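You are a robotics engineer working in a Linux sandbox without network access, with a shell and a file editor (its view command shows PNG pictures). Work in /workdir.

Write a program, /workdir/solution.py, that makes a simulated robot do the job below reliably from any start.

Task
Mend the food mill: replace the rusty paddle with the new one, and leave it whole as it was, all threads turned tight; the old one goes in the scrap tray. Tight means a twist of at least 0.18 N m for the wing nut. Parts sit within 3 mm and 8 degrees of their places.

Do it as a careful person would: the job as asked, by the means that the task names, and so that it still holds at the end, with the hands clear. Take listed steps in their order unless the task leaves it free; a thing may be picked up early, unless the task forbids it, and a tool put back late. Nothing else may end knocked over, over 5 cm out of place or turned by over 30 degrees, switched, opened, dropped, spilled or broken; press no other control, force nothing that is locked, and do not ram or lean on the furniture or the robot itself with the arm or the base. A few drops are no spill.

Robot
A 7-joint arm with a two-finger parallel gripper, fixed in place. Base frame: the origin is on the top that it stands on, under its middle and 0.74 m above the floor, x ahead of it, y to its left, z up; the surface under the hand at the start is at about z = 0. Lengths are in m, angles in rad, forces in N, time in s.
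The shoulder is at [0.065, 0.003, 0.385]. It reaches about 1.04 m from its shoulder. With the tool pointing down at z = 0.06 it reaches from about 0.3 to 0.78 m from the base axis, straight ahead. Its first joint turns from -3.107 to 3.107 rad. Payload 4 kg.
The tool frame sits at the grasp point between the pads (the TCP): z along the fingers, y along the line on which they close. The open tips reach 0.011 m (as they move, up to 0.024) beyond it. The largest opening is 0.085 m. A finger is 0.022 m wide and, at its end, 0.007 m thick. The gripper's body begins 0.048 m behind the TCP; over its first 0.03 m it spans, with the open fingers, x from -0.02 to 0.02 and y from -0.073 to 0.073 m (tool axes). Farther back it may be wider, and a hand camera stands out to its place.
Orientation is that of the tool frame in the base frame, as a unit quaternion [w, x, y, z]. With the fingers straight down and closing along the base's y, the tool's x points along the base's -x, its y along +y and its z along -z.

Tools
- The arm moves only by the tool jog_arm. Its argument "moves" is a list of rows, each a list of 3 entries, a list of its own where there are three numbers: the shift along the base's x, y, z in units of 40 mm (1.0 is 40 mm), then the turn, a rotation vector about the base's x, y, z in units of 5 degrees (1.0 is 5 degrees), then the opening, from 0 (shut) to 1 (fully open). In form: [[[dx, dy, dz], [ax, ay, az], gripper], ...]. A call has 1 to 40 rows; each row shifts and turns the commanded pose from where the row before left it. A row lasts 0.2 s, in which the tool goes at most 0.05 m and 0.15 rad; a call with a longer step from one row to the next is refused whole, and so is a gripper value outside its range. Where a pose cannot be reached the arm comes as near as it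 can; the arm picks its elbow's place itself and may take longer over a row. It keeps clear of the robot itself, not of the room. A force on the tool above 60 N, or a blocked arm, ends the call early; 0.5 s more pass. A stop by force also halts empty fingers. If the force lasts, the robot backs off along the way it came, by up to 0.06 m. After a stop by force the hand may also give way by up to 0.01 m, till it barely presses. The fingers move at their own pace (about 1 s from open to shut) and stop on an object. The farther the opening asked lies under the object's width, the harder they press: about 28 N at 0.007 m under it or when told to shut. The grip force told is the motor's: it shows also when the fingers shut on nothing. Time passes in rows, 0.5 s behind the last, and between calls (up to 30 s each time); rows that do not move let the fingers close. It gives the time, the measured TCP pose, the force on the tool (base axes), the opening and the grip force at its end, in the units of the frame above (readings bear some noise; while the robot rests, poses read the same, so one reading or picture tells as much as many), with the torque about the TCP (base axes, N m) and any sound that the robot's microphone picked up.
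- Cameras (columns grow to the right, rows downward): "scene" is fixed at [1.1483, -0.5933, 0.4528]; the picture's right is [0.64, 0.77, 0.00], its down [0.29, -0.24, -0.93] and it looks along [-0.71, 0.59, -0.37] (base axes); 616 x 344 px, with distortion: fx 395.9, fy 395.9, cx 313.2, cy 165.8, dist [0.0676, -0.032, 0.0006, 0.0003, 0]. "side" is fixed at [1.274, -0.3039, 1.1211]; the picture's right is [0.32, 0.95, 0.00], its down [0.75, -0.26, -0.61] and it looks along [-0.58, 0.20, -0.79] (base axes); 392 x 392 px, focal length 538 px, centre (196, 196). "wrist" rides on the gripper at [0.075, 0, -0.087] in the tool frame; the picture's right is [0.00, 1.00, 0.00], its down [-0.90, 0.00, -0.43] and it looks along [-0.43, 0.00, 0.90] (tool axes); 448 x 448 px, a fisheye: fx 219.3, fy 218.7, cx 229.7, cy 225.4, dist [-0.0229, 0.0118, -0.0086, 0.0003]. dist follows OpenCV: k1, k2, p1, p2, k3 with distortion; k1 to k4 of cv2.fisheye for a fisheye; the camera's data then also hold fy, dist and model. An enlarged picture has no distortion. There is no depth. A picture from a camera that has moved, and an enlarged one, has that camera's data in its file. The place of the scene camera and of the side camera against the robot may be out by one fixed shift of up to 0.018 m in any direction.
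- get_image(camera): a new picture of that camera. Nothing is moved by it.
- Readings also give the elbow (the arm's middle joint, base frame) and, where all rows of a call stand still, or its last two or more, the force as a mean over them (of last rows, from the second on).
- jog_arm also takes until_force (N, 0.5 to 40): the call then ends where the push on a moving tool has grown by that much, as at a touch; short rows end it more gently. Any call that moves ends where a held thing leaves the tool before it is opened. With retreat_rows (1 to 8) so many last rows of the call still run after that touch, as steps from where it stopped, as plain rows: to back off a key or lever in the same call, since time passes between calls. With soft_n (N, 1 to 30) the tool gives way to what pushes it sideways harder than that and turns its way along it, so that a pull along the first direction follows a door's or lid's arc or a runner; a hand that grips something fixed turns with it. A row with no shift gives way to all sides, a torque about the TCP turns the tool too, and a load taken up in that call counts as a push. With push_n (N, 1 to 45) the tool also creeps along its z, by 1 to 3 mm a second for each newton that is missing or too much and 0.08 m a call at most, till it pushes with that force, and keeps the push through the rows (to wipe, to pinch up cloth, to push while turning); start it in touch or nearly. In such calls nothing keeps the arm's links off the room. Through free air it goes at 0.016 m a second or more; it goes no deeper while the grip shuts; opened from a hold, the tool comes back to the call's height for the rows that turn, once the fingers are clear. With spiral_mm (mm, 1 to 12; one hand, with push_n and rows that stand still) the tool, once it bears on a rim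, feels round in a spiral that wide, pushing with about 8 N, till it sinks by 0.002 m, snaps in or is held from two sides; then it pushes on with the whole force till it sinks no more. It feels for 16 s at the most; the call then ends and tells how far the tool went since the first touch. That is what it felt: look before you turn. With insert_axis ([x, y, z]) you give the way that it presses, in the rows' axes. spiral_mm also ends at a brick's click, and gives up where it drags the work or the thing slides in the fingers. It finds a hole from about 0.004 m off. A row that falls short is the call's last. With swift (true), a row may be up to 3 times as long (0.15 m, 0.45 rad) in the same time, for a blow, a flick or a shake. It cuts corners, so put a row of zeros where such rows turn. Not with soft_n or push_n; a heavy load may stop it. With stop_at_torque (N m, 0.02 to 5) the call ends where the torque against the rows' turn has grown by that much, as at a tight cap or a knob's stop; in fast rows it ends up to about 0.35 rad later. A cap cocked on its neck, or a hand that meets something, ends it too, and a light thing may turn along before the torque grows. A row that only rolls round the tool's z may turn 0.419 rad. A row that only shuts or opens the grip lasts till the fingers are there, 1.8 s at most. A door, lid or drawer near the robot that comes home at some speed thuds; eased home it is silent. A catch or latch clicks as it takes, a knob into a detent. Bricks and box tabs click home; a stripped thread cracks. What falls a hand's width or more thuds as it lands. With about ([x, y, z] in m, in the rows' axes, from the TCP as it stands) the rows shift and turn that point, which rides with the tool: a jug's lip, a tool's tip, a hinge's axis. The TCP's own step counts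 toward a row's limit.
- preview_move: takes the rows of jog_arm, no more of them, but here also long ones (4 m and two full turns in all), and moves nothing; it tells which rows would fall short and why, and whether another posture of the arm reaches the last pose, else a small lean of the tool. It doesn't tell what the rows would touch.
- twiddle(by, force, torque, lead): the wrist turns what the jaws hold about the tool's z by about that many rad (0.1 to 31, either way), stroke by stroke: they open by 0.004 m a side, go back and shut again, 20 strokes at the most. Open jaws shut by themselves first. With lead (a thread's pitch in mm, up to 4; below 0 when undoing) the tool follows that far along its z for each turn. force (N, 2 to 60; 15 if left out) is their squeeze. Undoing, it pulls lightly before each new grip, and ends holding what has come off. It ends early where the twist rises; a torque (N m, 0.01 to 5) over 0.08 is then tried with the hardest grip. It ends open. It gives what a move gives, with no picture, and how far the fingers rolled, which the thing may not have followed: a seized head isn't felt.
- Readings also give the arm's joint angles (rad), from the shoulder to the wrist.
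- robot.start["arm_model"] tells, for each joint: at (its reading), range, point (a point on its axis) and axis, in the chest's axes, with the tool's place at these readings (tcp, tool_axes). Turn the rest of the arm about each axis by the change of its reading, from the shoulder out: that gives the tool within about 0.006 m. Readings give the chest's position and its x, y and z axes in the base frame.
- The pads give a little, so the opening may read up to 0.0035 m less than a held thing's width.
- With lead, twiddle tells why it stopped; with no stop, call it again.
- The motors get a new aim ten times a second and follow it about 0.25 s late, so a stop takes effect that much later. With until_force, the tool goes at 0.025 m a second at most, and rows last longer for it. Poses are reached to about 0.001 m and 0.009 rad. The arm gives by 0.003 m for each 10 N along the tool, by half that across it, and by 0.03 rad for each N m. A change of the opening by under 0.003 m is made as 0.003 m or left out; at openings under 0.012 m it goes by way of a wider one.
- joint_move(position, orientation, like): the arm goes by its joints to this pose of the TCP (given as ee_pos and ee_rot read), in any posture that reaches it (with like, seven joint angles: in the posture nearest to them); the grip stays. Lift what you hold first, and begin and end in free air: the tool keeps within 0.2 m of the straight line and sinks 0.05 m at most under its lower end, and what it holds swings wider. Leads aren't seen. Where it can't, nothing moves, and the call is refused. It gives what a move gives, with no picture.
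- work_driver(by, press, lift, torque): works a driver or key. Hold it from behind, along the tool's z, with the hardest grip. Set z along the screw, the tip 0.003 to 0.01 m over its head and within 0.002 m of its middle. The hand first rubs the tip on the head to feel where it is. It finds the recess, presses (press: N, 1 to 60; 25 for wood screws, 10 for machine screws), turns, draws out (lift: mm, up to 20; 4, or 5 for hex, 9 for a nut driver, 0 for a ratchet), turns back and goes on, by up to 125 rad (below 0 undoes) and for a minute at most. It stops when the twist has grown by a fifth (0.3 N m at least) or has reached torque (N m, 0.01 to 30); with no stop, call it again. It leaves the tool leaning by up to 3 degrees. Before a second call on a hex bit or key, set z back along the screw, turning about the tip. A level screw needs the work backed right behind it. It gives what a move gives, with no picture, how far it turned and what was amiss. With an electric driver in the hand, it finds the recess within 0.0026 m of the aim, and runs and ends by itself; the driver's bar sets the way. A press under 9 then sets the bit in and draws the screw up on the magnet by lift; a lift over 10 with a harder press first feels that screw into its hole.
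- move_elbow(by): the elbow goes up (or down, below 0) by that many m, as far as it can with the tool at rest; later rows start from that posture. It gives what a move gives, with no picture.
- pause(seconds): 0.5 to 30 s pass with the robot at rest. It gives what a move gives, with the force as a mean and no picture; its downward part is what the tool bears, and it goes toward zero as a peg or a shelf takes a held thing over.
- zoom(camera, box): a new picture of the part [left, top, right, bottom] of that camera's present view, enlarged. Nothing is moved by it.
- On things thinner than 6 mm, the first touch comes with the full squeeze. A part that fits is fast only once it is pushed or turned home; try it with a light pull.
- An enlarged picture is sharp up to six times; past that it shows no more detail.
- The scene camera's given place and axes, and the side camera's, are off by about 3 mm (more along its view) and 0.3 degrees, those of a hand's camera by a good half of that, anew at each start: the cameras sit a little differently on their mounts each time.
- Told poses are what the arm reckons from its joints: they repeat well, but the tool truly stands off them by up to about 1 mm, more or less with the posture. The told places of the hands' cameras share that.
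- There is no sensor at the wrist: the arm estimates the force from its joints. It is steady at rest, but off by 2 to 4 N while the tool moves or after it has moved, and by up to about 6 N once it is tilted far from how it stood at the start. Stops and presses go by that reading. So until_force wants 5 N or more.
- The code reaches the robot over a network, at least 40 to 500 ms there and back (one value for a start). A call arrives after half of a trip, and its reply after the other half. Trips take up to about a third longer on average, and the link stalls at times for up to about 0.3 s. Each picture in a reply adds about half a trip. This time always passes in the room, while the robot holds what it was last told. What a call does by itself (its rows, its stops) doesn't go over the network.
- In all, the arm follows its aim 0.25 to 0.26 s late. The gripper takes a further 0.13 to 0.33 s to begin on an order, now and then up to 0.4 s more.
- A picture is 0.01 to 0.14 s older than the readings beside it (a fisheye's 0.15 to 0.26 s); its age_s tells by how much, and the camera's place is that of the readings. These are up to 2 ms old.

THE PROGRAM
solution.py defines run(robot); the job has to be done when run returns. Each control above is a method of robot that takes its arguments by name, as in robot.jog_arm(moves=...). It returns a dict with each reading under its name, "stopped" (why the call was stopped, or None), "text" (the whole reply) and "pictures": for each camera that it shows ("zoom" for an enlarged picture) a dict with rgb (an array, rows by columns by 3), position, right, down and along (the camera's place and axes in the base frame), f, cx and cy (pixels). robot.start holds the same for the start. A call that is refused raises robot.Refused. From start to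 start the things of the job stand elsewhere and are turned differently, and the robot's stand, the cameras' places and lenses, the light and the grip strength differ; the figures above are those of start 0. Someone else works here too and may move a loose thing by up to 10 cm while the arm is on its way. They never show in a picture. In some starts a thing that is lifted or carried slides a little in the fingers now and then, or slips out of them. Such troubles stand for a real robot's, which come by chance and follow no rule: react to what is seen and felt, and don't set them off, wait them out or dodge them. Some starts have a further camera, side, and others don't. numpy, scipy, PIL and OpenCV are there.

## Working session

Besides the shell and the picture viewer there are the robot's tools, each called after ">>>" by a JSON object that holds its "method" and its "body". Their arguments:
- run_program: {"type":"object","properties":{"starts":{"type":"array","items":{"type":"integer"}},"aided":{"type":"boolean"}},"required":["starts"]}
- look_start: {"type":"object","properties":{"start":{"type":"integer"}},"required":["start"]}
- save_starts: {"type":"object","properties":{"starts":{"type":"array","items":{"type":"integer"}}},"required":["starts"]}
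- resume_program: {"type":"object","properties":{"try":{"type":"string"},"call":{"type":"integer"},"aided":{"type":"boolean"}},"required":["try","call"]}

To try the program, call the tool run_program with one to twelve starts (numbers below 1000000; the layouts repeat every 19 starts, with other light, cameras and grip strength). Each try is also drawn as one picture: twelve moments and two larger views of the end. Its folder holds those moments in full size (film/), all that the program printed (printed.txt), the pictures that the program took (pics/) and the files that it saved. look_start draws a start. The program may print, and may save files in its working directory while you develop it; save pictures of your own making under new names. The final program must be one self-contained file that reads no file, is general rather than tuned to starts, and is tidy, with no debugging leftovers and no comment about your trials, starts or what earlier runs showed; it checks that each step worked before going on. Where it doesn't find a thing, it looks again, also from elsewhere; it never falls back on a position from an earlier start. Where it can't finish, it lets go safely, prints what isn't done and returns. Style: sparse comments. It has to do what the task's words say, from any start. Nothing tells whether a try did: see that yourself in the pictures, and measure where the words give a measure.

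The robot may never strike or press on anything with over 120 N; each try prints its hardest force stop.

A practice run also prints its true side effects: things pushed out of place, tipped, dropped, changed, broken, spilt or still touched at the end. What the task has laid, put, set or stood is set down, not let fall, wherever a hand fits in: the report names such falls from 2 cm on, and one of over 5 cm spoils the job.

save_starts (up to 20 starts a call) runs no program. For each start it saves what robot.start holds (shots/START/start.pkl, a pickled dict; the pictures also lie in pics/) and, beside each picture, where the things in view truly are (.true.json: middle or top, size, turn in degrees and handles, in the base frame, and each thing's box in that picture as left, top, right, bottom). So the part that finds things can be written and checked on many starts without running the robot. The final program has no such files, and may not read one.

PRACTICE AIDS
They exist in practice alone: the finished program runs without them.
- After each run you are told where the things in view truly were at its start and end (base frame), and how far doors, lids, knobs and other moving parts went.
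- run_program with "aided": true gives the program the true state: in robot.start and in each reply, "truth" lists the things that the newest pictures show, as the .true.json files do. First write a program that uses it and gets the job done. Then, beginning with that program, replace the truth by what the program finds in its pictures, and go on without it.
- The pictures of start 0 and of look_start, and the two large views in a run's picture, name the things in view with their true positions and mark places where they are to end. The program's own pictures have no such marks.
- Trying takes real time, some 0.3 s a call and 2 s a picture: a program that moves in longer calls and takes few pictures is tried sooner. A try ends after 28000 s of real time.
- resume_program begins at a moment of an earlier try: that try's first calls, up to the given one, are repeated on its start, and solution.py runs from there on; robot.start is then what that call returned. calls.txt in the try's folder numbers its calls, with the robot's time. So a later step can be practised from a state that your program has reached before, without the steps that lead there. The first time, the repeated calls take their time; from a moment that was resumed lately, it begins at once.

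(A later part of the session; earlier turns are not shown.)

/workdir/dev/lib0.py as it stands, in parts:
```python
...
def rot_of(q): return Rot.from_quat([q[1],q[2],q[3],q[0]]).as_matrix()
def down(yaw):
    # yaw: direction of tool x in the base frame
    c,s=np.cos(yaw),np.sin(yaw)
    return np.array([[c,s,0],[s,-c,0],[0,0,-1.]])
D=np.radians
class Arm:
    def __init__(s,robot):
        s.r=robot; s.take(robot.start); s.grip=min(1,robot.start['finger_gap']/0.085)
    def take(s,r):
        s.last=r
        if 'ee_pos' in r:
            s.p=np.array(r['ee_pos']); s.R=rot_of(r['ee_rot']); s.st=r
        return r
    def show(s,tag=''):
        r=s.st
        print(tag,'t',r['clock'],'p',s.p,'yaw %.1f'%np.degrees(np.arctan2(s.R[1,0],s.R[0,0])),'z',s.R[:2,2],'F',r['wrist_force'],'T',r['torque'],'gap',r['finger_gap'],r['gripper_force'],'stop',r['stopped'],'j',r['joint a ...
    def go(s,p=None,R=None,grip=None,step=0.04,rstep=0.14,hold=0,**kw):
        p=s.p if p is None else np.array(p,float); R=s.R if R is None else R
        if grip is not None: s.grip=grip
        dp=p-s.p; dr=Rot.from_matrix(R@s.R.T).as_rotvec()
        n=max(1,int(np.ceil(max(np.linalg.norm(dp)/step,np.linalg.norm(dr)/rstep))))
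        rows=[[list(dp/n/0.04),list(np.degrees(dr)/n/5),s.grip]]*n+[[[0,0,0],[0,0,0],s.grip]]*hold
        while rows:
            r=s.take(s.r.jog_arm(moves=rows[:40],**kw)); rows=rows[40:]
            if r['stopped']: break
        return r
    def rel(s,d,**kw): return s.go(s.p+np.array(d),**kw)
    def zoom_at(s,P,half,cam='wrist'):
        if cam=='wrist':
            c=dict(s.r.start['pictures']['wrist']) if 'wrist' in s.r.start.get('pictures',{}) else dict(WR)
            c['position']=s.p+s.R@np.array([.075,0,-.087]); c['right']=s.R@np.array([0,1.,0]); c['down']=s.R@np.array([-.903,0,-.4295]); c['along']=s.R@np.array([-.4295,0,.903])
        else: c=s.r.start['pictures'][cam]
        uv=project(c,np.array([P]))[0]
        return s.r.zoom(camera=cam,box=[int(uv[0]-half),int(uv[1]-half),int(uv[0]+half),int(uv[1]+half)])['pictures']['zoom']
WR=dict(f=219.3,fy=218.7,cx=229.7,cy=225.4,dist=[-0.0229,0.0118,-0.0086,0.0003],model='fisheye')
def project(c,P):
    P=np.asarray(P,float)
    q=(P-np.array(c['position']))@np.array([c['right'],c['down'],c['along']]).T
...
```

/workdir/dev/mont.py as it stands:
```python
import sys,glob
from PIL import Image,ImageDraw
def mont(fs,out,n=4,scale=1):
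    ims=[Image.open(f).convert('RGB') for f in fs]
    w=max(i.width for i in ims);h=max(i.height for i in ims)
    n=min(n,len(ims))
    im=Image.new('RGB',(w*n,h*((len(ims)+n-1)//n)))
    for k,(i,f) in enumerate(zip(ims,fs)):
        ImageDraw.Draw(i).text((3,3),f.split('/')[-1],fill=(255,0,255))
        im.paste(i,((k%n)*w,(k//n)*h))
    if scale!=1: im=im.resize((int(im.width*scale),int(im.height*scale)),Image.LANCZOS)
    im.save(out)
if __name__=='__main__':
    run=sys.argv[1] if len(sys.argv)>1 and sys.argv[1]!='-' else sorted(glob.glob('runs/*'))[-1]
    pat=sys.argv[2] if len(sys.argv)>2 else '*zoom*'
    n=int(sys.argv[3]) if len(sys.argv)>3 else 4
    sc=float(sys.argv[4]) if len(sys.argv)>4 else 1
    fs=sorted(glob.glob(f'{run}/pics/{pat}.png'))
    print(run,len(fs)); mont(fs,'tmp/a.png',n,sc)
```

View /workdir/tmp/a.png

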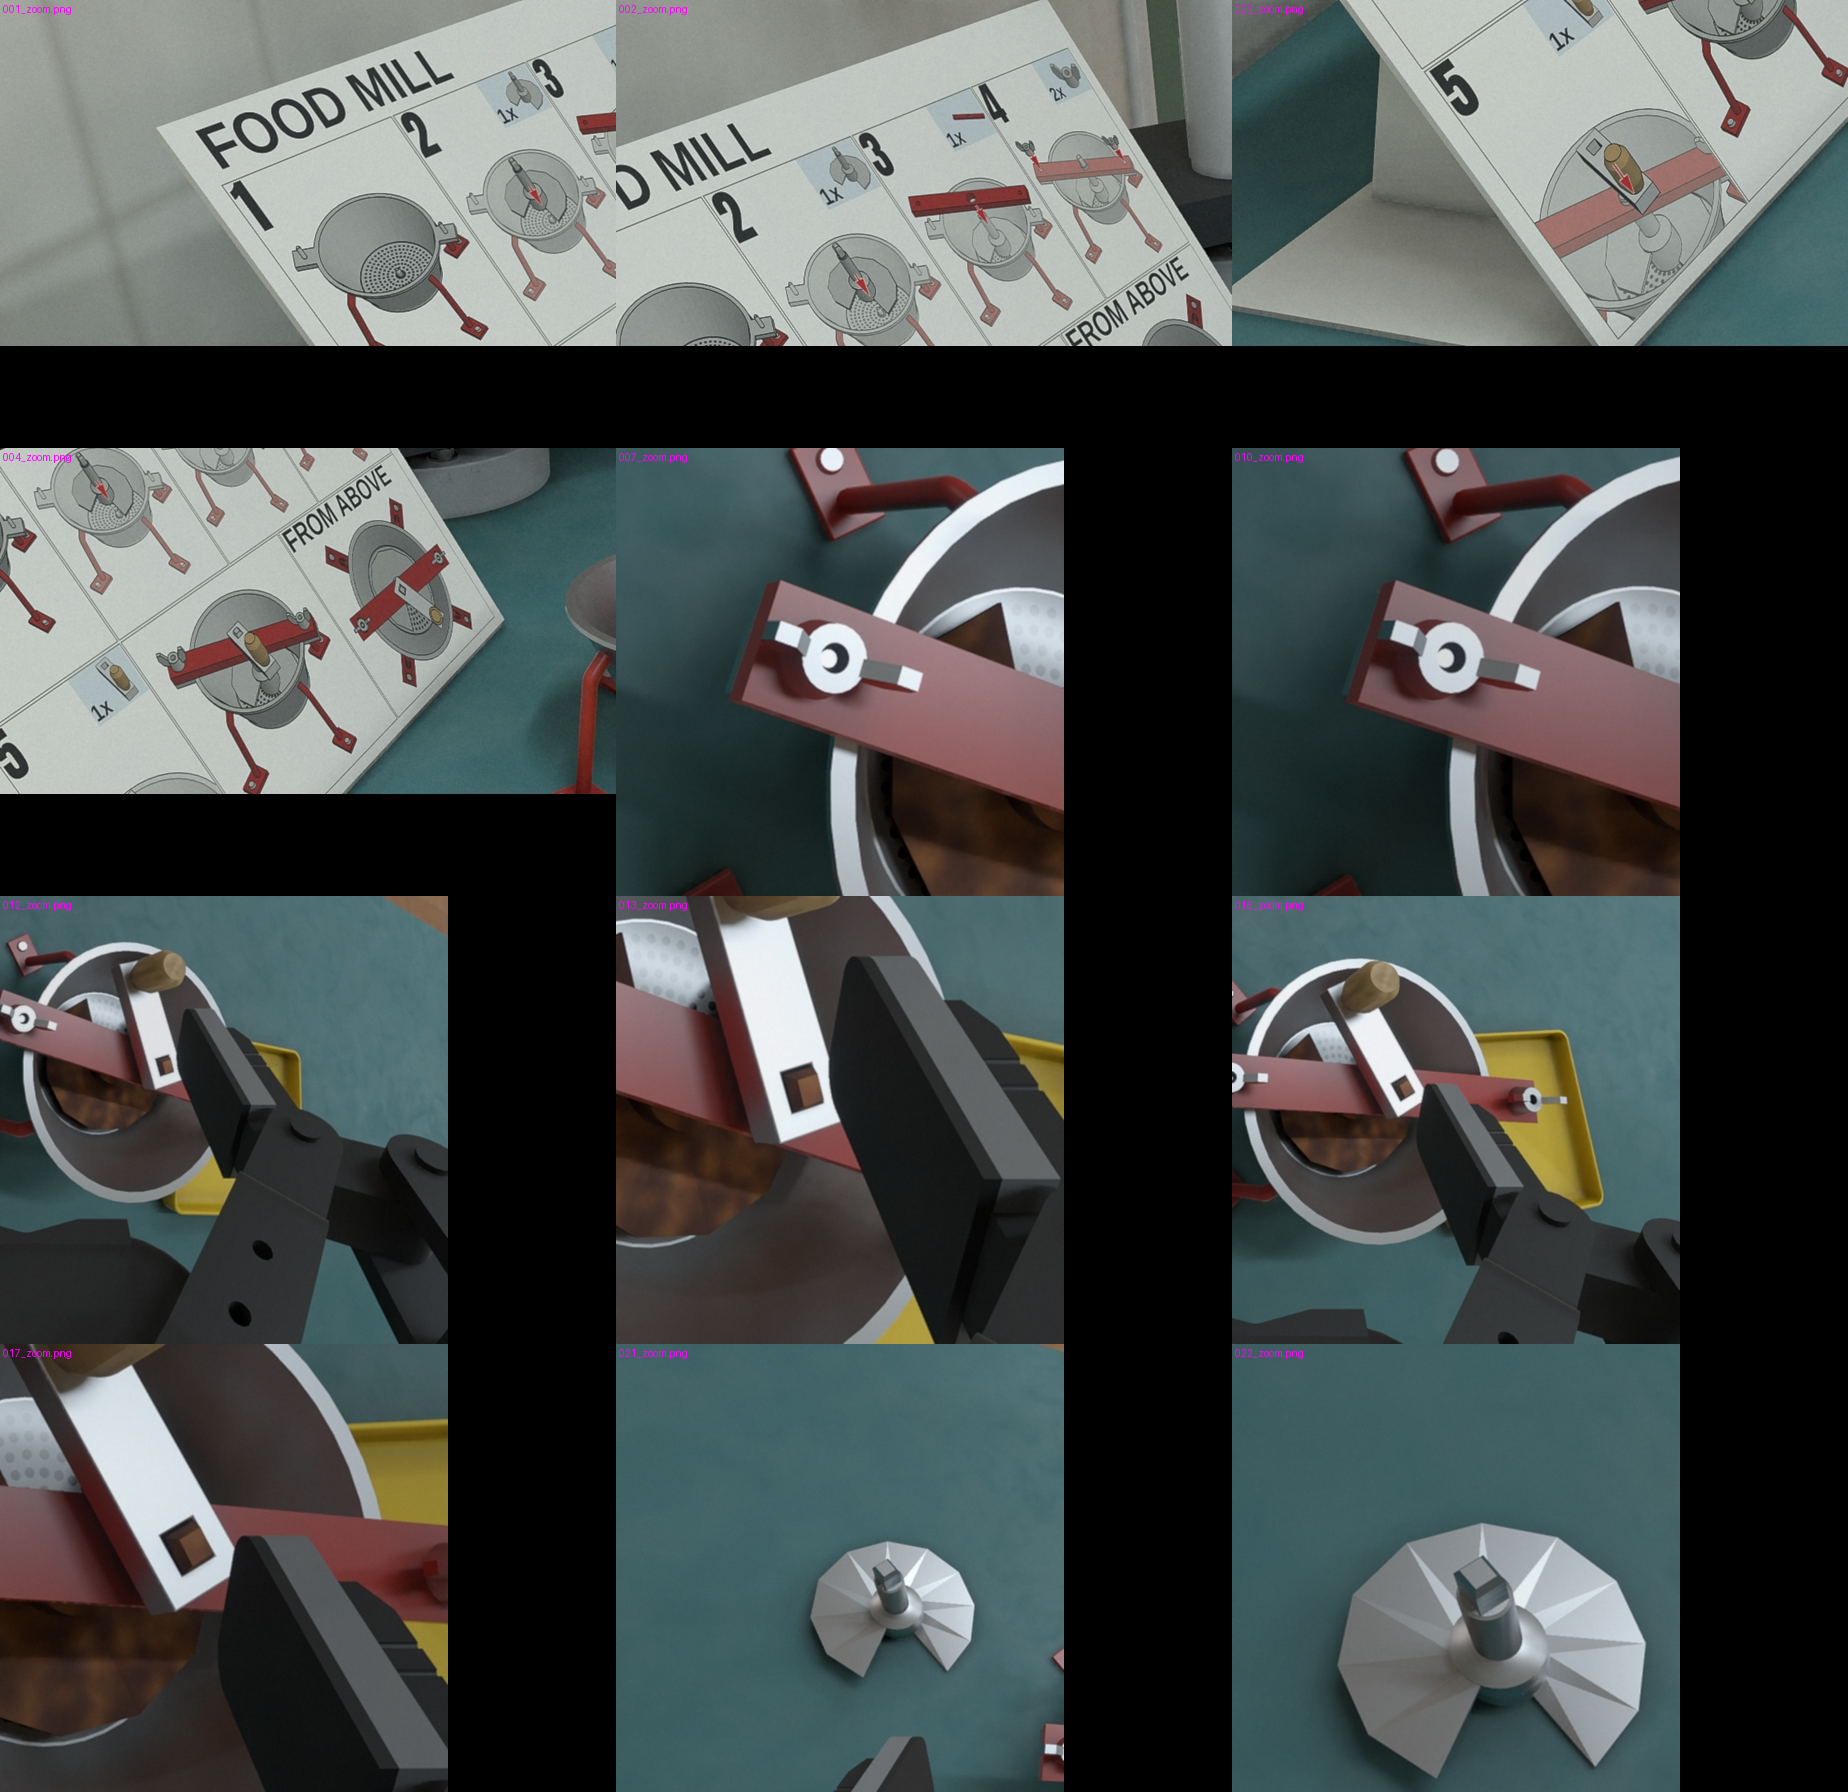

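```bash
cd /workdir; python3 -c "
import pickle,json,numpy as np
for i in range(19):
    s=pickle.load(open(f'shots/{i}/start.pkl','rb'))
    T={}
    for c in ('scene','side','wrist'):
        for o in json.load(open(f'shots/{i}/pics/000_{c}.true.json'))['things']: T.setdefault(o['name'],[]).append(o)
    m=s['arm_model']; ch=np.array(s['chest position']); A=np.array(s['chest axes'])
    sh=ch+np.array(m['point'][1])@A
    d=lambda p: round(float(np.hypot(*(np.array(p[:2])-sh[:2]))),3)
    C=np.array(T['red bridge'][0]['centre']); y=np.radians(T['mill crank'][0]['yaw']+60); u=np.array([np.cos(y),np.sin(y)]); v=np.array([-u[1],u[0]])
    loc=lambda p: np.round([(np.array(p[:2])-C[:2])@u,(np.array(p[:2])-C[:2])@v],3)
    lf=T.get('leaflet')
    print(i,s['joint angles'],ch,np.round(sh,3),'pad',d(T['new paddle'][0]['centre']),'tray',d(T['scrap'][0]['top']),'nuts',sorted({d(o['centre']) for o in T['wing nut']}),'| loc pad',loc(T['new paddle'][0]['centre']),'tray',loc(T['scrap'][0]['top']),'leaf',(loc(lf[0]['centre']),lf[0]['yaw']-round(np.degrees(y))) if lf else None,'base',loc([0,0]), {o['size'][0] for o in T['red bridge']})
"
```

```text
0 [2.07, -0.702, 1.37, 1.758, 0.686, 1.555, 2.368] [ 0.000e+00 -1.000e-04  3.849e-01] [0.065 0.002 0.385] pad 0.412 tray 0.641 nuts [0.405, 0.568] | loc pad [ 0.201 -0.095] tray [-0.184  0.01 ] leaf None base [0.45 0.31] {0.224}
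1 [-0.855, 0.295, 0.052, 1.613, -0.016, 1.232, -2.231] [-1.000e-04 -1.000e-04  3.848e-01] [ 0.056 -0.004  0.385] pad 0.324 tray 0.707 nuts [0.466, 0.646] | loc pad [0.269 0.004] tray [-0.166  0.012] leaf (array([-0.067,  0.353]), -3.0) base [0.55 0.26] {0.224}
2 [0.586, 0.604, -0.159, 1.299, 0.094, 1.246, 2.395] [1.000e-04 0.000e+00 3.849e-01] [ 0.063 -0.004  0.385] pad 0.343 tray 0.735 nuts [0.44, 0.593] | loc pad [0.258 0.008] tray [-0.26  -0.001] leaf None base [0.45 0.36] {0.224}
3 [-0.569, 0.384, -1.169, 1.609, 0.358, 1.389, 2.499] [0.     0.     0.3849] [ 0.057 -0.004  0.385] pad 0.363 tray 0.644 nuts [0.381, 0.551] | loc pad [ 0.261 -0.11 ] tray [-0.192 -0.014] leaf None base [0.45 0.26] {0.224}
4 [-0.213, 0.442, -0.824, 1.665, 0.346, 1.185, 2.447] [1.000e-04 2.000e-04 3.847e-01] [ 0.059 -0.005  0.385] pad 0.676 tray 0.351 nuts [0.411, 0.575] | loc pad [0.24  0.085] tray [-0.177  0.004] leaf (array([0.01 , 0.338]), 19.0) base [-0.45  0.31] {0.224}
5 [-0.499, 0.415, 0.342, 1.382, -0.138, 1.365, -2.299] [-0.     -0.      0.3848] [ 0.057 -0.005  0.385] pad 0.487 tray 0.767 nuts [0.45, 0.618] | loc pad [ 0.163 -0.117] tray [-0.26 -0.  ] leaf (array([-0.018,  0.324]), 2.0) base [0.5  0.31] {0.224}
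6 [-0.031, 0.595, -0.71, 1.466, 0.4, 1.227, 2.416] [-0.000e+00 -1.000e-04  3.847e-01] [ 0.06  -0.006  0.385] pad 0.578 tray 0.793 nuts [0.531, 0.706] | loc pad [ 0.157 -0.15 ] tray [-0.188 -0.008] leaf None base [0.6  0.31] {0.224}
7 [-0.607, 0.497, 0.178, 1.422, -0.091, 1.229, -2.347] [-1.000e-04 -2.000e-04  3.848e-01] [ 0.057 -0.005  0.385] pad 0.5 tray 0.799 nuts [0.465, 0.644] | loc pad [ 0.226 -0.191] tray [-0.26 -0.  ] leaf (array([-0.04 ,  0.297]), 18.0) base [0.55 0.26] {0.224}
8 [-1.216, 0.471, 0.091, 1.548, -0.045, 1.122, -1.824] [1.000e-04 1.000e-04 3.847e-01] [ 0.055 -0.002  0.385] pad 0.487 tray 0.74 nuts [0.401, 0.583] | loc pad [ 0.103 -0.159] tray [-0.26 -0.  ] leaf (array([0.03 , 0.274]), 18.0) base [0.5  0.21] {0.224}
9 [-0.176, 0.347, -0.74, 1.641, 0.243, 1.246, 2.529] [-1.000e-04  0.000e+00  3.849e-01] [ 0.059 -0.005  0.385] pad 0.406 tray 0.718 nuts [0.41, 0.572] | loc pad [ 0.187 -0.071] tray [-0.26  0.  ] leaf None base [0.45 0.31] {0.224}
10 [0.222, 0.487, -0.51, 1.414, 0.239, 1.304, 2.396] [1.000e-04 1.000e-04 3.848e-01] [ 0.061 -0.005  0.385] pad 0.775 tray 0.391 nuts [0.462, 0.658] | loc pad [ 0.211 -0.065] tray [-0.174 -0.044] leaf None base [-0.6   0.06] {0.224}
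11 [-1.813, 0.454, 0.072, 1.531, -0.035, 1.159, -1.248] [ 1.000e-04 -1.000e-04  3.847e-01] [0.055 0.001 0.385] pad 0.343 tray 0.647 nuts [0.386, 0.571] | loc pad [ 0.168 -0.038] tray [-0.169 -0.028] leaf (array([0.002, 0.271]), 2.0) base [0.45 0.21] {0.224}
12 [-0.513, 0.548, -0.944, 1.513, 0.452, 1.311, 2.663] [-0.      0.      0.3847] [ 0.057 -0.005  0.385] pad 0.352 tray 0.755 nuts [0.517, 0.693] | loc pad [ 0.316 -0.004] tray [-0.18   0.046] leaf (array([-0.043,  0.304]), -8.0) base [0.6  0.26] {0.224}
13 [1.707, 0.44, -0.134, 1.506, 0.061, 1.201, 1.292] [0.     0.     0.3849] [0.065 0.001 0.385] pad 0.823 tray 0.429 nuts [0.51, 0.704] | loc pad [0.223 0.122] tray [-0.19  -0.035] leaf (array([-0.11 ,  0.289]), 12.0) base [-0.6   0.16] {0.224}
14 [-0.377, 0.698, -0.976, 1.497, 0.592, 1.264, 2.471] [ 1.000e-04 -1.000e-04  3.848e-01] [ 0.058 -0.005  0.385] pad 0.382 tray 0.608 nuts [0.411, 0.573] | loc pad [ 0.277 -0.088] tray [-0.137 -0.003] leaf None base [0.45 0.31] {0.224}
15 [-0.541, 0.464, 0.284, 1.299, -0.127, 1.396, -2.321] [ 1.000e-04 -0.000e+00  3.847e-01] [ 0.057 -0.005  0.385] pad 0.441 tray 0.66 nuts [0.411, 0.573] | loc pad [ 0.208 -0.122] tray [-0.186 -0.019] leaf (array([0.034, 0.219]), 2.0) base [0.45 0.31] {0.224}
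16 [1.482, 0.38, -0.094, 1.499, 0.037, 1.264, 1.56] [-1.000e-04 -0.000e+00  3.848e-01] [ 0.065 -0.001  0.385] pad 0.589 tray 0.716 nuts [0.423, 0.574] | loc pad [ 0.125 -0.218] tray [-0.26 -0.  ] leaf None base [0.45 0.31] {0.224}
17 [2.232, -0.843, 1.335, 1.613, 0.824, 1.717, 2.292] [-2.000e-04  0.000e+00  3.849e-01] [0.064 0.003 0.385] pad 0.355 tray 0.784 nuts [0.44, 0.627] | loc pad [ 0.29  -0.119] tray [-0.26  0.  ] leaf None base [0.549 0.21 ] {0.224}
18 [1.344, 0.372, -0.12, 1.536, 0.047, 1.239, 1.67] [1.000e-04 1.000e-04 3.847e-01] [ 0.065 -0.001  0.385] pad 0.777 tray 0.425 nuts [0.493, 0.679] | loc pad [ 0.209 -0.042] tray [-0.181  0.016] leaf (array([0.028, 0.32 ]), 13.0) base [-0.6  -0.14] {0.224}
```

```bash
cd /workdir; cat >> dev/lib0.py <<'EOF'
def yaw_of(R): return np.arctan2(R[1,0],R[0,0])
def wrap(a): return (a+np.pi)%(2*np.pi)-np.pi
def goy(a,p,yaw,grip=None,step=0.04,rstep=0.14,hold=0,**kw):
    j=a.st['joint angles'][6]; d=wrap(yaw-yaw_of(a.R))
    az=wrap(np.arctan2(p[1],p[0]-.06)-np.arctan2(a.p[1],a.p[0]-.06))
    d=min((d,d+2*np.pi,d-2*np.pi),key=lambda d:abs(j+d-az))
    if abs(d)>2.5:
        a.go((a.p+np.array(p))/2,down(yaw-d/2),grip,step,rstep)
    return a.go(p,down(yaw),grip,step,rstep,hold,**kw)
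def truth(a,name):
    return [o for o in a.last.get('truth',[]) if o['name']==name]
def G(w): return w/0.085
C=np.array([0.5374,-0.099,0]); U=np.array([-1,1,0])/2**.5; V=np.array([-1,-1,0])/2**.5
def dirv(a): return np.array([np.cos(a),np.sin(a),0])
Z=np.array([0,0,1.])
EOF
cat > dev/t2.py <<'EOF'
def run(robot):
    a=Arm(robot)
    yaw=D(75+180)
    P=C+0.024*dirv(D(75))
    goy(a,P+0.25*Z,yaw); a.show('above'); print(a.last['text'])
    for k in range(3):
        a.take(robot.jog_arm(moves=[[[0,0,0],[0,0,0],1]])); a.show('still')
    for k in range(3):
        a.go(P+0.25*Z,down(yaw)); a.show('again')
    a.go(P+0.19*Z,down(yaw),G(0.05)); a.show('low')
    a.zoom_at(C+0.125*Z,40); 
    a.go(P+0.136*Z,down(yaw),step=0.01); a.show('at')
    a.zoom_at(C+0.125*Z,50); a.zoom_at(C+0.125*Z,20,'scene')
    a.go(grip=0,hold=2); a.show('grip')
    a.zoom_at(C+0.125*Z,50); a.zoom_at(C+0.125*Z,20,'scene')
    for k in range(4):
        a.rel([0,0,0.005],step=0.003); a.show('up')
    a.rel([0,0,0.02]); a.show('up')
    a.zoom_at(C+0.14*Z,70); a.zoom_at(C+0.135*Z,28,'scene'); print(a.last['truth'])
    Q=np.array([0.62,0.08,0])
    a.go(Q+0.18*Z); a.go(Q+0.04*Z); a.show('park')
    a.go(Q+0.015*Z,until_force=6); a.show('touch'); print(a.last['text'])
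    a.zoom_at(Q+0.01*Z,25,'scene');
    a.go(grip=G(0.045),hold=1);a.show('open')
    a.zoom_at(Q+0.01*Z,70);
    a.go(Q+0.2*Z); a.zoom_at(Q+0.01*Z,25,'scene'); a.zoom_at(Q,40); print(a.last['truth'])
    goy(a,C+0.098*U+0.2*Z,D(135)); a.show('over nut'); print(a.last['text'])
    a.zoom_at(C+0.098*U+0.118*Z,37)
    a.zoom_at(C+0.115*Z,29,'scene');a.zoom_at(C-0.098*U+0.115*Z,29,'scene')
EOF
cat dev/lib0.py dev/t2.py > solution.py
```

```text
(no output)
```

>>> {"method": "run_program", "body": {"starts": [0], "aided": true}}

```text
start 0: the program ran to its end; ended at 42 s after 37 calls; force stops 0; side effects: none; picture: runs/004_start0/film.png
truly, at the start (base frame, m): new paddle middle [0.462, 0.11, 0.042], turned -90.0 degrees; red bridge middle [0.537, -0.099, 0.103], turned 135.0 degrees; mill crank middle [0.545, -0.07, 0.135], turned 75.0 degrees; wing nut middle [0.607, -0.168, 0.118], turned 135.0 degrees; wing nut middle [0.468, -0.03, 0.118], turned 135.0 degrees; rusty paddle middle [0.537, -0.099, 0.086], turned 75.0 degrees; scrap top [0.66, -0.236, 0.004], turned -37.0 degrees
truly, at the end (base frame, m): new paddle middle [0.462, 0.11, 0.042], turned -90.0 degrees; red bridge middle [0.537, -0.099, 0.103], turned 135.0 degrees; mill crank middle [0.621, 0.085, 0.024], turned 75.0 degrees; wing nut middle [0.607, -0.168, 0.118], turned 135.0 degrees; wing nut middle [0.468, -0.03, 0.118], turned 135.0 degrees; rusty paddle middle [0.537, -0.099, 0.086], turned 75.0 degrees; scrap top [0.66, -0.236, 0.004], turned -37.0 degrees; leaflet middle [0.361, -0.335, 0.133], turned 127.0 degrees; scrap tray middle [0.66, -0.236, 0.011], turned -37.0 degrees
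 1.415, 0.801, 0.803, -2.494]
clock: 29.6
ee_pos: [0.6199, 0.0804, 0.0278]
ee_rot: [0.001, -0.61, 0.792, 0.0]
wrist_force: [2.8, 0.1, -0.7]
torque: [0.0, 0.5, 0.03]
finger_gap: 0.0239
gripper_force: 27.1
joint angles: [2.927, -1.171, 2.545, 1.415, 0.801, 0.803, -2.494]
elbow: [0.441, -0.066, 0.552]
joints allow a turn about the tool's z of: [0.698, -5.76]
chest position: [0.0, -0.0001, 0.3849]
chest axes: [[1.0, 0.0, 0.0], [0.0, 1.0, 0.0], [0.0, 0.0, 1.0]]
stopped in row 1: the force on the tool changed by as much as was asked; the commanded pose now lies on the row's line, as far along as the tool got
open t 31.4 p [0.62   0.08   0.0286] yaw -104.8 z [0.0048 0.0037] F [2.7, 0.4, -0.2] T [0.01, 0.47, -0.03] gap 0.0453 0.0 stop None j [2.925, -1.169, 2.543, 1.417, 0.801, 0.803, -2.494]
[{'name': 'new paddle', 'centre': [0.462, 0.11, 0.042], 'size': [0.102, 0.102, 0.084], 'yaw': -90.0, 'tilt': 0, 'foot_top_z': [0.0, 0.084]}, {'name': 'red bridge', 'centre': [0.537, -0.099, 0.103], 'size': [0.224, 0.028, 0.01], 'yaw': 135.0, 'tilt': 0, 'foot_top_z': [0.098, 0.108]}, {'name': 'mill crank', 'centre': [0.621, 0.085, 0.024], 'size': [0.081, 0.024, 0.048], 'yaw': 75.0, 'tilt': 0, 'foot_top_z': [0.0, 0.048]}, {'name': 'wing nut', 'centre': [0.607, -0.168, 0.118], 'size': [0.036, 0.018, 0.02], 'yaw': 135.0, 'tilt': 0, 'foot_top_z': [0.108, 0.128]}, {'name': 'wing nut', 'centre': [0.468, -0.03, 0.118], 'size': [0.036, 0.018, 0.02], 'yaw': 135.0, 'tilt': 0, 'foot_top_z': [0.108, 0.128]}, {'name': 'rusty paddle', 'centre': [0.537, -0.099, 0.086], 'size': [0.102, 0.102, 0.084], 'yaw': 75.0, 'tilt': 0, 'foot_top_z': [0.044, 0.128]}, {'name': 'scrap', 'top': [0.66, -0.236, 0.004], 'size': [0.154, 0.154], 'yaw': -37.0}, {'name': 'scrap tray', 'centre': [0.66, -0.236, 0.011], 'size': [0.16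, 0.16, 0.022], 'yaw': -37.0, 'tilt': 0, 'foot_top_z': [0.0, 0.022]}]
over nut t 41.4 p [ 0.4689 -0.0293  0.1999] yaw 135.0 z [-0.0063  0.0004] F [0.6, 0.1, -0.7] T [0.0, 0.29, -0.26] gap 0.0453 0.0 stop None j [2.241, -1.215, 1.546, 1.95, 1.225, 1.464, 1.321]
clock: 41.4
ee_pos: [0.4689, -0.0293, 0.1999]
ee_rot: [-0.003, 0.383, 0.924, -0.001]
wrist_force: [0.6, 0.1, -0.7]
torque: [0.0, 0.29, -0.26]
finger_gap: 0.0453
gripper_force: 0.0
joint angles: [2.241, -1.215, 1.546, 1.95, 1.225, 1.464, 1.321]
elbow: [0.313, -0.2999, 0.537]
joints allow a turn about the tool's z of: [5.411, -1.745]
chest position: [0.0, -0.0001, 0.3849]
chest axes: [[1.0, 0.0, 0.0], [0.0, 1.0, 0.0], [0.0, 0.0, 1.0]]
```

```bash
cd /workdir; python3 dev/mont.py - '*zoom*' 3
```

```text
runs/004_start0 14
```

View /workdir/tmp/a.png

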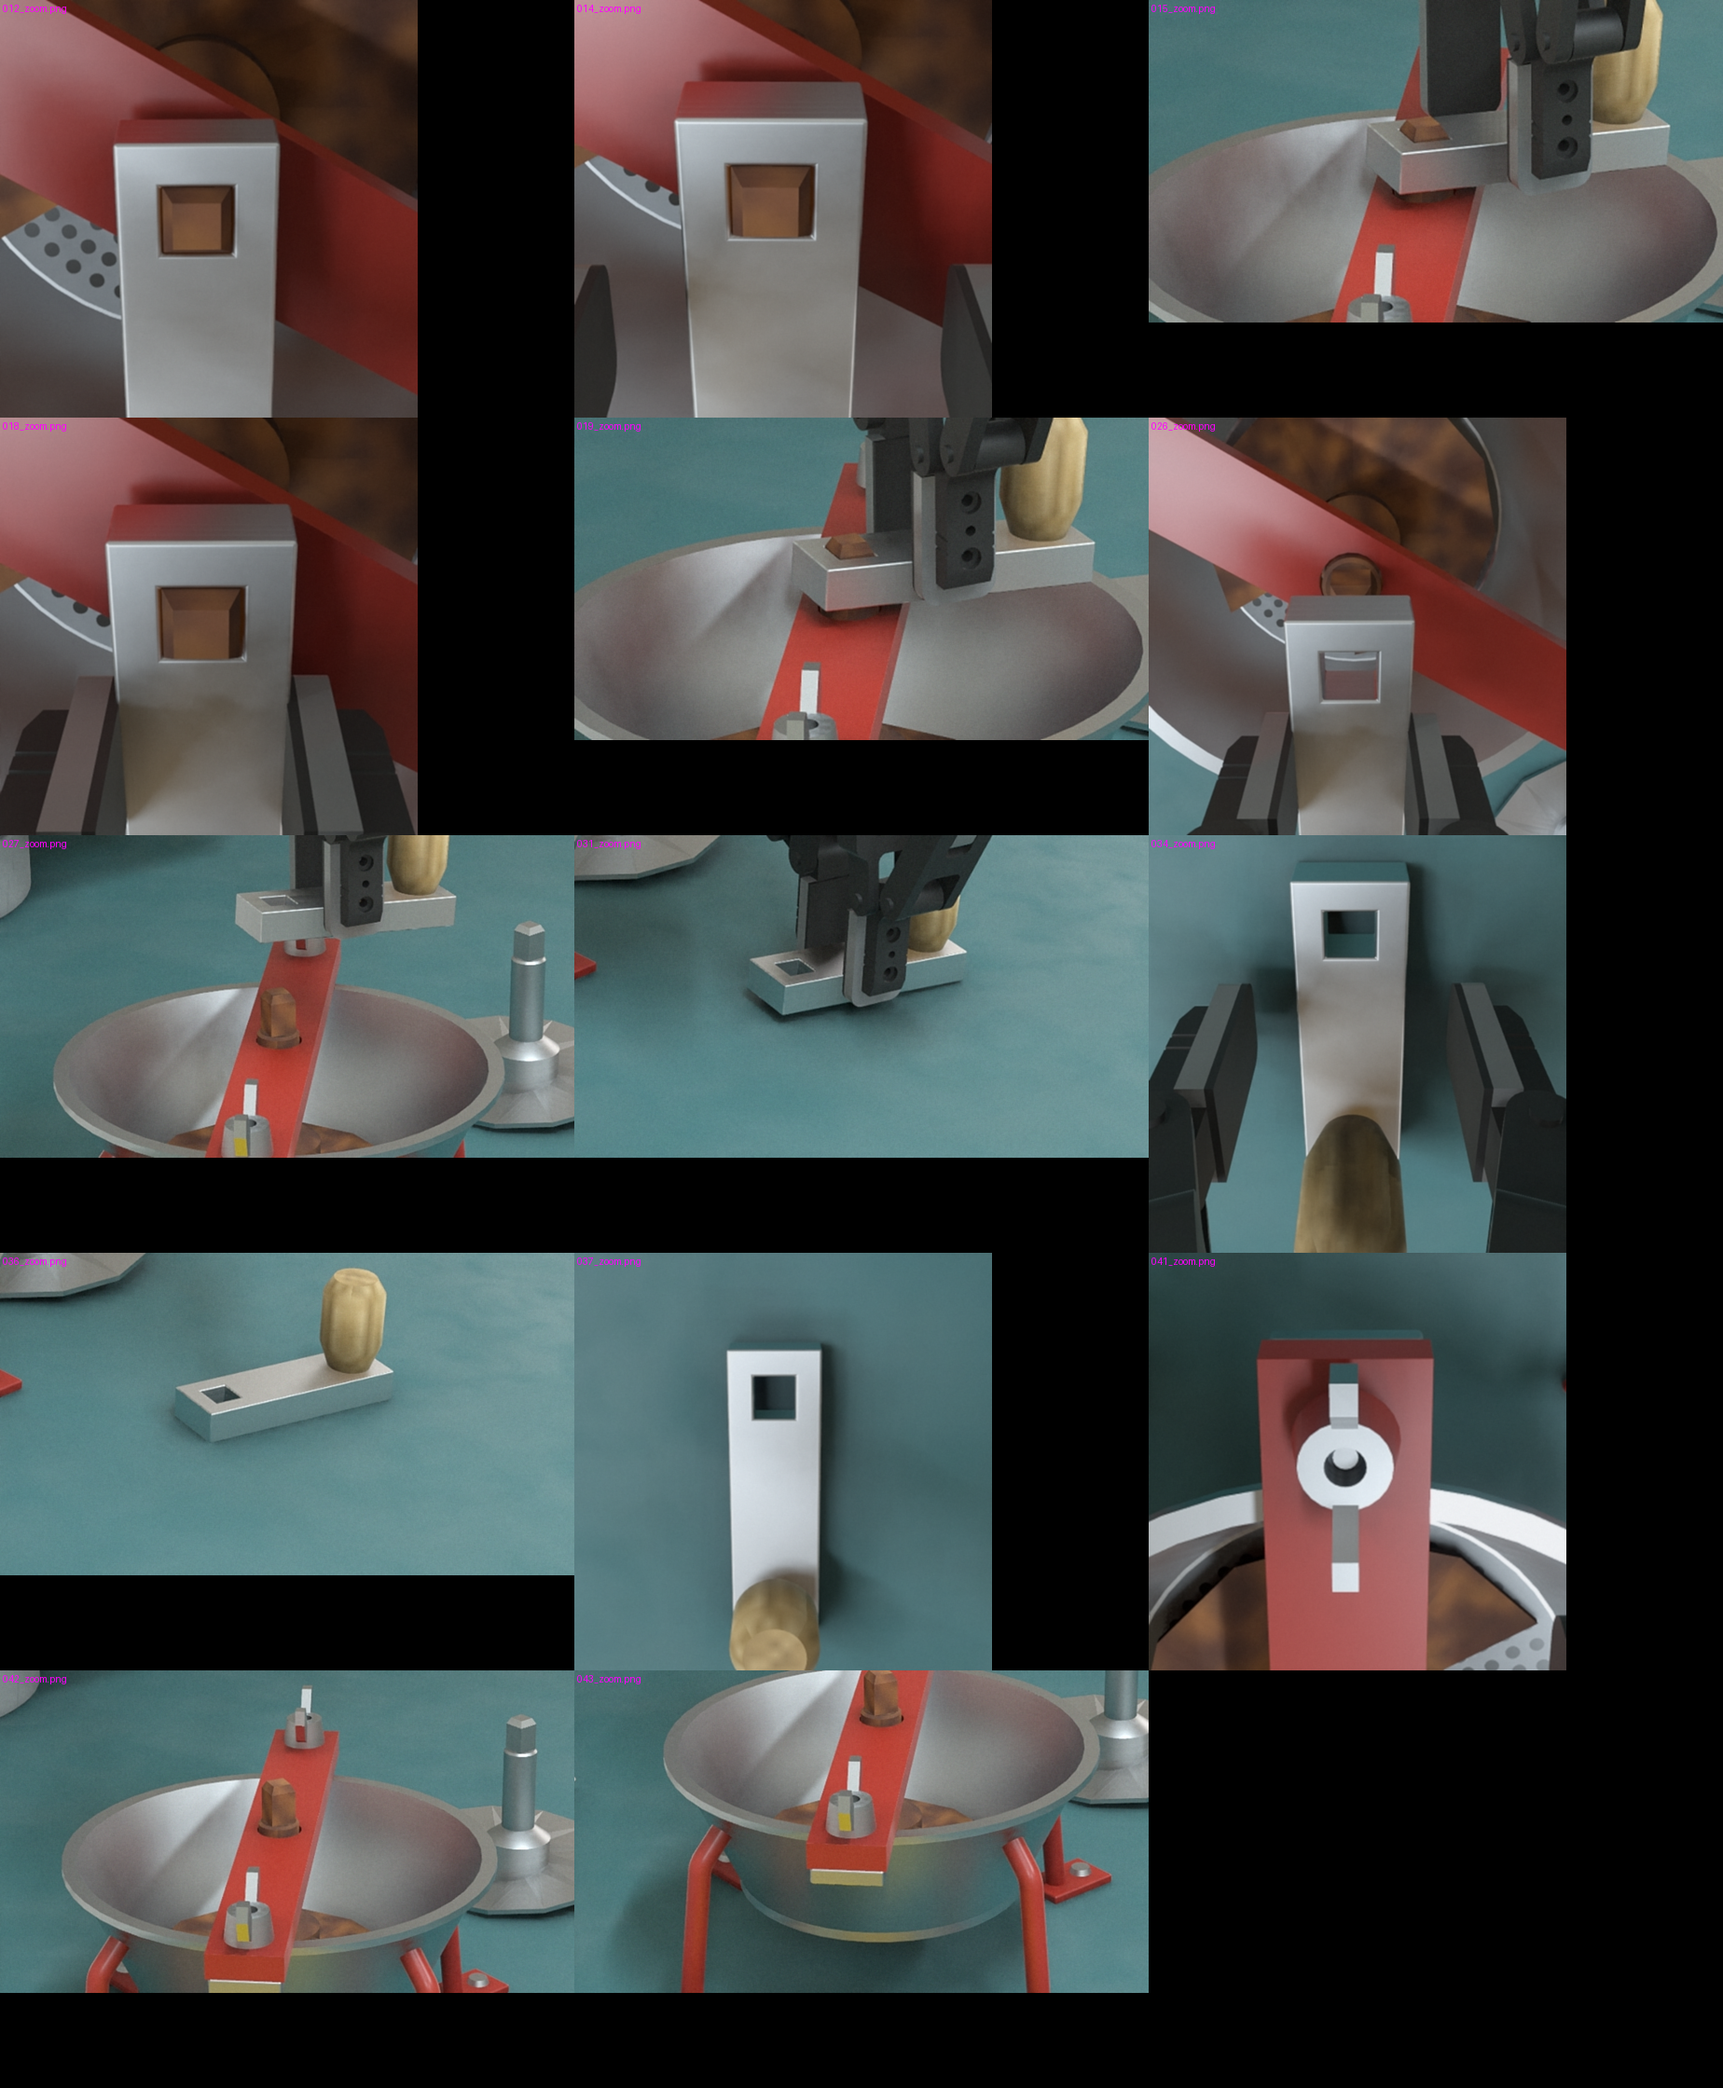

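```bash
cd /workdir; grep ' t ' runs/004_start0/printed.txt | cut -c1-175; cat runs/004_start0/calls.txt | tr '\n' ';'
```

```text
above t 8.5 p [ 0.5429 -0.0773  0.2503] yaw -105.0 z [-0.0016 -0.0012] F [-0.1, -0.3, 0.7] T [0.11, 0.15, 0.09] gap 0.0853 0.0 stop None j [2.562, -0.646, 2.539, 1.609, 0.414,
still t 9.3 p [ 0.5427 -0.0772  0.2506] yaw -104.8 z [-0.0004 -0.0028] F [-0.1, -0.3, 0.6] T [0.1, 0.14, 0.1] gap 0.0853 0.1 stop None j [2.562, -0.644, 2.539, 1.611, 0.414, 1
still t 10.2 p [ 0.5427 -0.0772  0.2506] yaw -104.8 z [-0.0004 -0.0028] F [-0.2, -0.3, 0.6] T [0.11, 0.14, 0.07] gap 0.0853 0.2 stop None j [2.562, -0.644, 2.539, 1.611, 0.414
still t 11.0 p [ 0.5427 -0.0772  0.2506] yaw -104.8 z [-0.0004 -0.0028] F [-0.2, -0.3, 0.6] T [0.1, 0.13, 0.09] gap 0.0853 0.0 stop None j [2.562, -0.644, 2.539, 1.611, 0.414,
again t 11.8 p [ 0.5445 -0.0751  0.2497] yaw -105.3 z [-0.0016 -0.0012] F [-1.4, -1.2, 0.5] T [0.21, -0.23, 0.04] gap 0.0853 0.0 stop None j [2.571, -0.648, 2.543, 1.607, 0.41
again t 12.7 p [ 0.5428 -0.0753  0.2508] yaw -104.8 z [0.0048 0.0037] F [-1.5, -1.7, 1.7] T [0.29, -0.11, -0.11] gap 0.0853 0.0 stop None j [2.557, -0.642, 2.534, 1.616, 0.408
again t 13.5 p [ 0.5435 -0.0766  0.2496] yaw -104.8 z [-0.0016 -0.0012] F [0.3, -1.4, 1.1] T [0.21, 0.16, -0.03] gap 0.0853 0.0 stop None j [2.566, -0.648, 2.539, 1.609, 0.415
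low t 14.6 p [ 0.5441 -0.0756  0.1896] yaw -105.3 z [-0.0016 -0.0012] F [1.0, -1.7, 0.6] T [0.14, 0.07, 0.03] gap 0.0505 0.1 stop None j [2.592, -0.738, 2.581, 1.67, 0.487, 0.
at t 16.6 p [ 0.5427 -0.0755  0.1361] yaw -104.8 z [0.0032 0.0024] F [0.7, 0.5, -0.5] T [0.01, 0.33, 0.05] gap 0.0505 0.1 stop None j [2.58, -0.841, 2.566, 1.716, 0.616, 0.771
grip t 19.1 p [ 0.543  -0.0756  0.1366] yaw -104.8 z [0.0032 0.0024] F [0.9, 0.6, -0.6] T [0.0, 0.34, 0.06] gap 0.0239 28.1 stop None j [2.58, -0.841, 2.566, 1.716, 0.616, 0.7
up t 20.7 p [ 0.5429 -0.0754  0.1415] yaw -104.8 z [0.0032 0.0024] F [0.6, 0.9, -0.4] T [-0.07, 0.25, -0.07] gap 0.0239 27.5 stop None j [2.576, -0.833, 2.559, 1.714, 0.611, 0
up t 21.7 p [ 0.543  -0.076   0.1468] yaw -104.8 z [0.0032 0.0024] F [0.7, 2.0, -0.9] T [-0.37, 0.28, -0.12] gap 0.0239 28.3 stop None j [2.571, -0.824, 2.552, 1.71, 0.604, 0.
up t 22.7 p [ 0.5427 -0.0759  0.1511] yaw -104.8 z [0.0032 0.0024] F [1.7, 1.7, -0.9] T [-0.29, 0.36, -0.08] gap 0.0239 27.9 stop None j [2.567, -0.817, 2.545, 1.709, 0.6, 0.8
up t 23.8 p [ 0.5429 -0.0756  0.1564] yaw -104.8 z [0.0032 0.0024] F [1.5, 1.4, -1.8] T [-0.29, 0.32, -0.21] gap 0.0239 28.3 stop None j [2.564, -0.808, 2.538, 1.707, 0.593, 0
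up t 24.6 p [ 0.5431 -0.0764  0.1761] yaw -104.8 z [0.0032 0.0024] F [0.4, -0.3, -0.6] T [0.04, 0.05, -0.25] gap 0.0239 27.9 stop None j [2.546, -0.778, 2.512, 1.691, 0.572, 0
park t 28.1 p [0.6207 0.0799 0.0403] yaw -104.8 z [0.0048 0.0037] F [0.2, -0.1, -1.0] T [-0.02, 0.09, 0.0] gap 0.0239 27.6 stop None j [2.922, -1.15, 2.534, 1.417, 0.789, 0.82
touch t 29.6 p [0.6199 0.0804 0.0278] yaw -104.8 z [0.0016 0.0012] F [2.8, 0.1, -0.7] T [0.0, 0.5, 0.03] gap 0.0239 27.1 stop stopped in row 1: the force on the tool changed b
open t 31.4 p [0.62   0.08   0.0286] yaw -104.8 z [0.0048 0.0037] F [2.7, 0.4, -0.2] T [0.01, 0.47, -0.03] gap 0.0453 0.0 stop None j [2.925, -1.169, 2.543, 1.417, 0.801, 0.80
over nut t 41.4 p [ 0.4689 -0.0293  0.1999] yaw 135.0 z [-0.0063  0.0004] F [0.6, 0.1, -0.7] T [0.0, 0.29, -0.26] gap 0.0453 0.0 stop None j [2.241, -1.215, 1.546, 1.95, 1.225
1 4.2 s jog_arm;2 8.5 s jog_arm;3 9.3 s jog_arm;4 10.2 s jog_arm;5 11.0 s jog_arm;6 11.8 s jog_arm;7 12.7 s jog_arm;8 13.5 s jog_arm;9 14.6 s jog_arm;10 14.7 s zoom;11 16.6 s jog_arm;12 16.8 s zoom;13 17.0 s zoom;14 19.1 s jog_arm;15 19.3 s zoom;16 19.5 s zoom;17 20.7 s jog_arm;18 21.7 s jog_arm;19 22.7 s jog_arm;20 23.8 s jog_arm;21 24.6 s jog_arm;22 24.8 s zoom;23 25.0 s zoom;24 26.7 s jog_arm;25 28.1 s jog_arm;26 29.6 s jog_arm;27 29.7 s zoom;28 31.4 s jog_arm;29 31.6 s zoom;30 33.5 s jog_arm;31 33.6 s zoom;32 33.8 s zoom;33 37.6 s jog_arm;34 41.4 s jog_arm;35 41.5 s zoom;36 41.7 s zoom;37 41.9 s zoom;
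```

```bash
cd /workdir; python3 - <<'EOF'
s=open('dev/lib0.py').read()
old=s[s.index("class Arm:"):s.index("    def zoom_at")]
new='''class Arm:
    def __init__(s,robot):
        s.r=robot; s.take(robot.start); s.grip=min(1,robot.start['finger_gap']/0.085); s.sync()
        if robot.start['gripper_force']>5: s.grip=0
    def sync(s): s.cp=s.p.copy(); s.cR=s.R.copy()
    def take(s,r):
        s.last=r
        if 'ee_pos' in r:
            s.p=np.array(r['ee_pos']); s.R=rot_of(r['ee_rot']); s.st=r
        return r
    def show(s,tag=''):
        r=s.st
        print(tag,'t',r['clock'],'p',s.p*1000,'e',np.round((s.p-s.cp)*1000,1),'yaw %.1f'%np.degrees(yaw_of(s.R)),'F',r['wrist_force'],'Tz',r['torque'][2],'gap',r['finger_gap'],r['gripper_force'],'j7',r['joint angles'][6],'STOP '+r['stopped'][:70] if r['stopped'] else '',r.get('sound',''))
    def jog(s,rows,**kw):
        while rows:
            part,rows=rows[:40],rows[40:]
            r=s.take(s.r.jog_arm(moves=[[list(np.array(d)/0.04),list(np.degrees(w)/5),g] for d,w,g in part],**kw))
            for d,w,g in part: s.cp=s.cp+d; s.cR=Rot.from_rotvec(w).as_matrix()@s.cR
            if r['stopped'] or 'push_n' in kw or 'soft_n' in kw: s.sync()
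            if r['stopped']: break
        return r
    def go(s,p=None,R=None,grip=None,step=0.04,rstep=0.14,hold=0,**kw):
        p=s.cp if p is None else np.array(p,float); R=s.cR if R is None else R
        if grip is not None: s.grip=grip
        dp=p-s.cp; dr=Rot.from_matrix(R@s.cR.T).as_rotvec()
        n=max(1,int(np.ceil(max(np.linalg.norm(dp)/step,np.linalg.norm(dr)/rstep))))
        return s.jog([(dp/n,dr/n,s.grip)]*n+[(np.zeros(3),np.zeros(3),s.grip)]*hold,**kw)
    def roll(s,ang,dz=0,rstep=0.4,**kw):
        n=int(np.ceil(abs(ang)/rstep))
        return s.jog([(np.array([0,0,dz/n]),np.array([0,0,ang/n]),s.grip)]*n,**kw)
    def rel(s,d,**kw): return s.go(s.cp+np.array(d),**kw)
'''
open('dev/lib0.py','w').write(s.replace(old,new))
EOF
cat > dev/t3.py <<'EOF'
def run(robot):
    a=Arm(robot)
    N=C+0.098*U
    goy(a,N+0.2*Z,D(-45),G(0.046)); a.show('over')
    a.go(N+0.134*Z,step=0.02); a.show('down')
    for k in range(9):
        a.go(grip=0); a.show('grip')
        if k==0: a.zoom_at(N+0.118*Z,40); a.zoom_at(N+0.118*Z,15,'scene')
        if k==0:
            for i in range(4):
                a.roll(0.1,rstep=0.05); a.show('  r')
            a.roll(np.pi-0.4,rstep=0.14)
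        else: a.roll(np.pi,rstep=0.14)
        a.show('turned'); print([l for l in a.last['text'].split('\\n') if 'sound' in l or 'hear' in l])
        a.rel([0,0,0.003],step=0.001); a.show('pull')
        a.zoom_at(N+0.118*Z,15,'scene'); print(truth(a,'wing nut'))
        if a.st['wrist_force'][2]>-3.5: break
        a.rel([0,0,-0.003],step=0.001)
        a.go(grip=G(0.046)); a.roll(-np.pi); a.show('back')
    a.rel([0,0,0.02],step=0.005); a.show('up')
    a.zoom_at(N+0.118*Z,15,'scene'); a.zoom_at(N+0.13*Z,50)
EOF
cat dev/lib0.py dev/t3.py > solution.py
sed -i "s/c=s.r.start\['pictures'\]\[cam\]/c=CAMS[cam]/" dev/lib0.py
cat >> dev/lib0.py <<'EOF'
CAMS=pickle.load(open('/workdir/shots/0/start.pkl','rb'))['pictures']
EOF
cat dev/lib0.py dev/t3.py > solution.py
```

```text
(no output)
```

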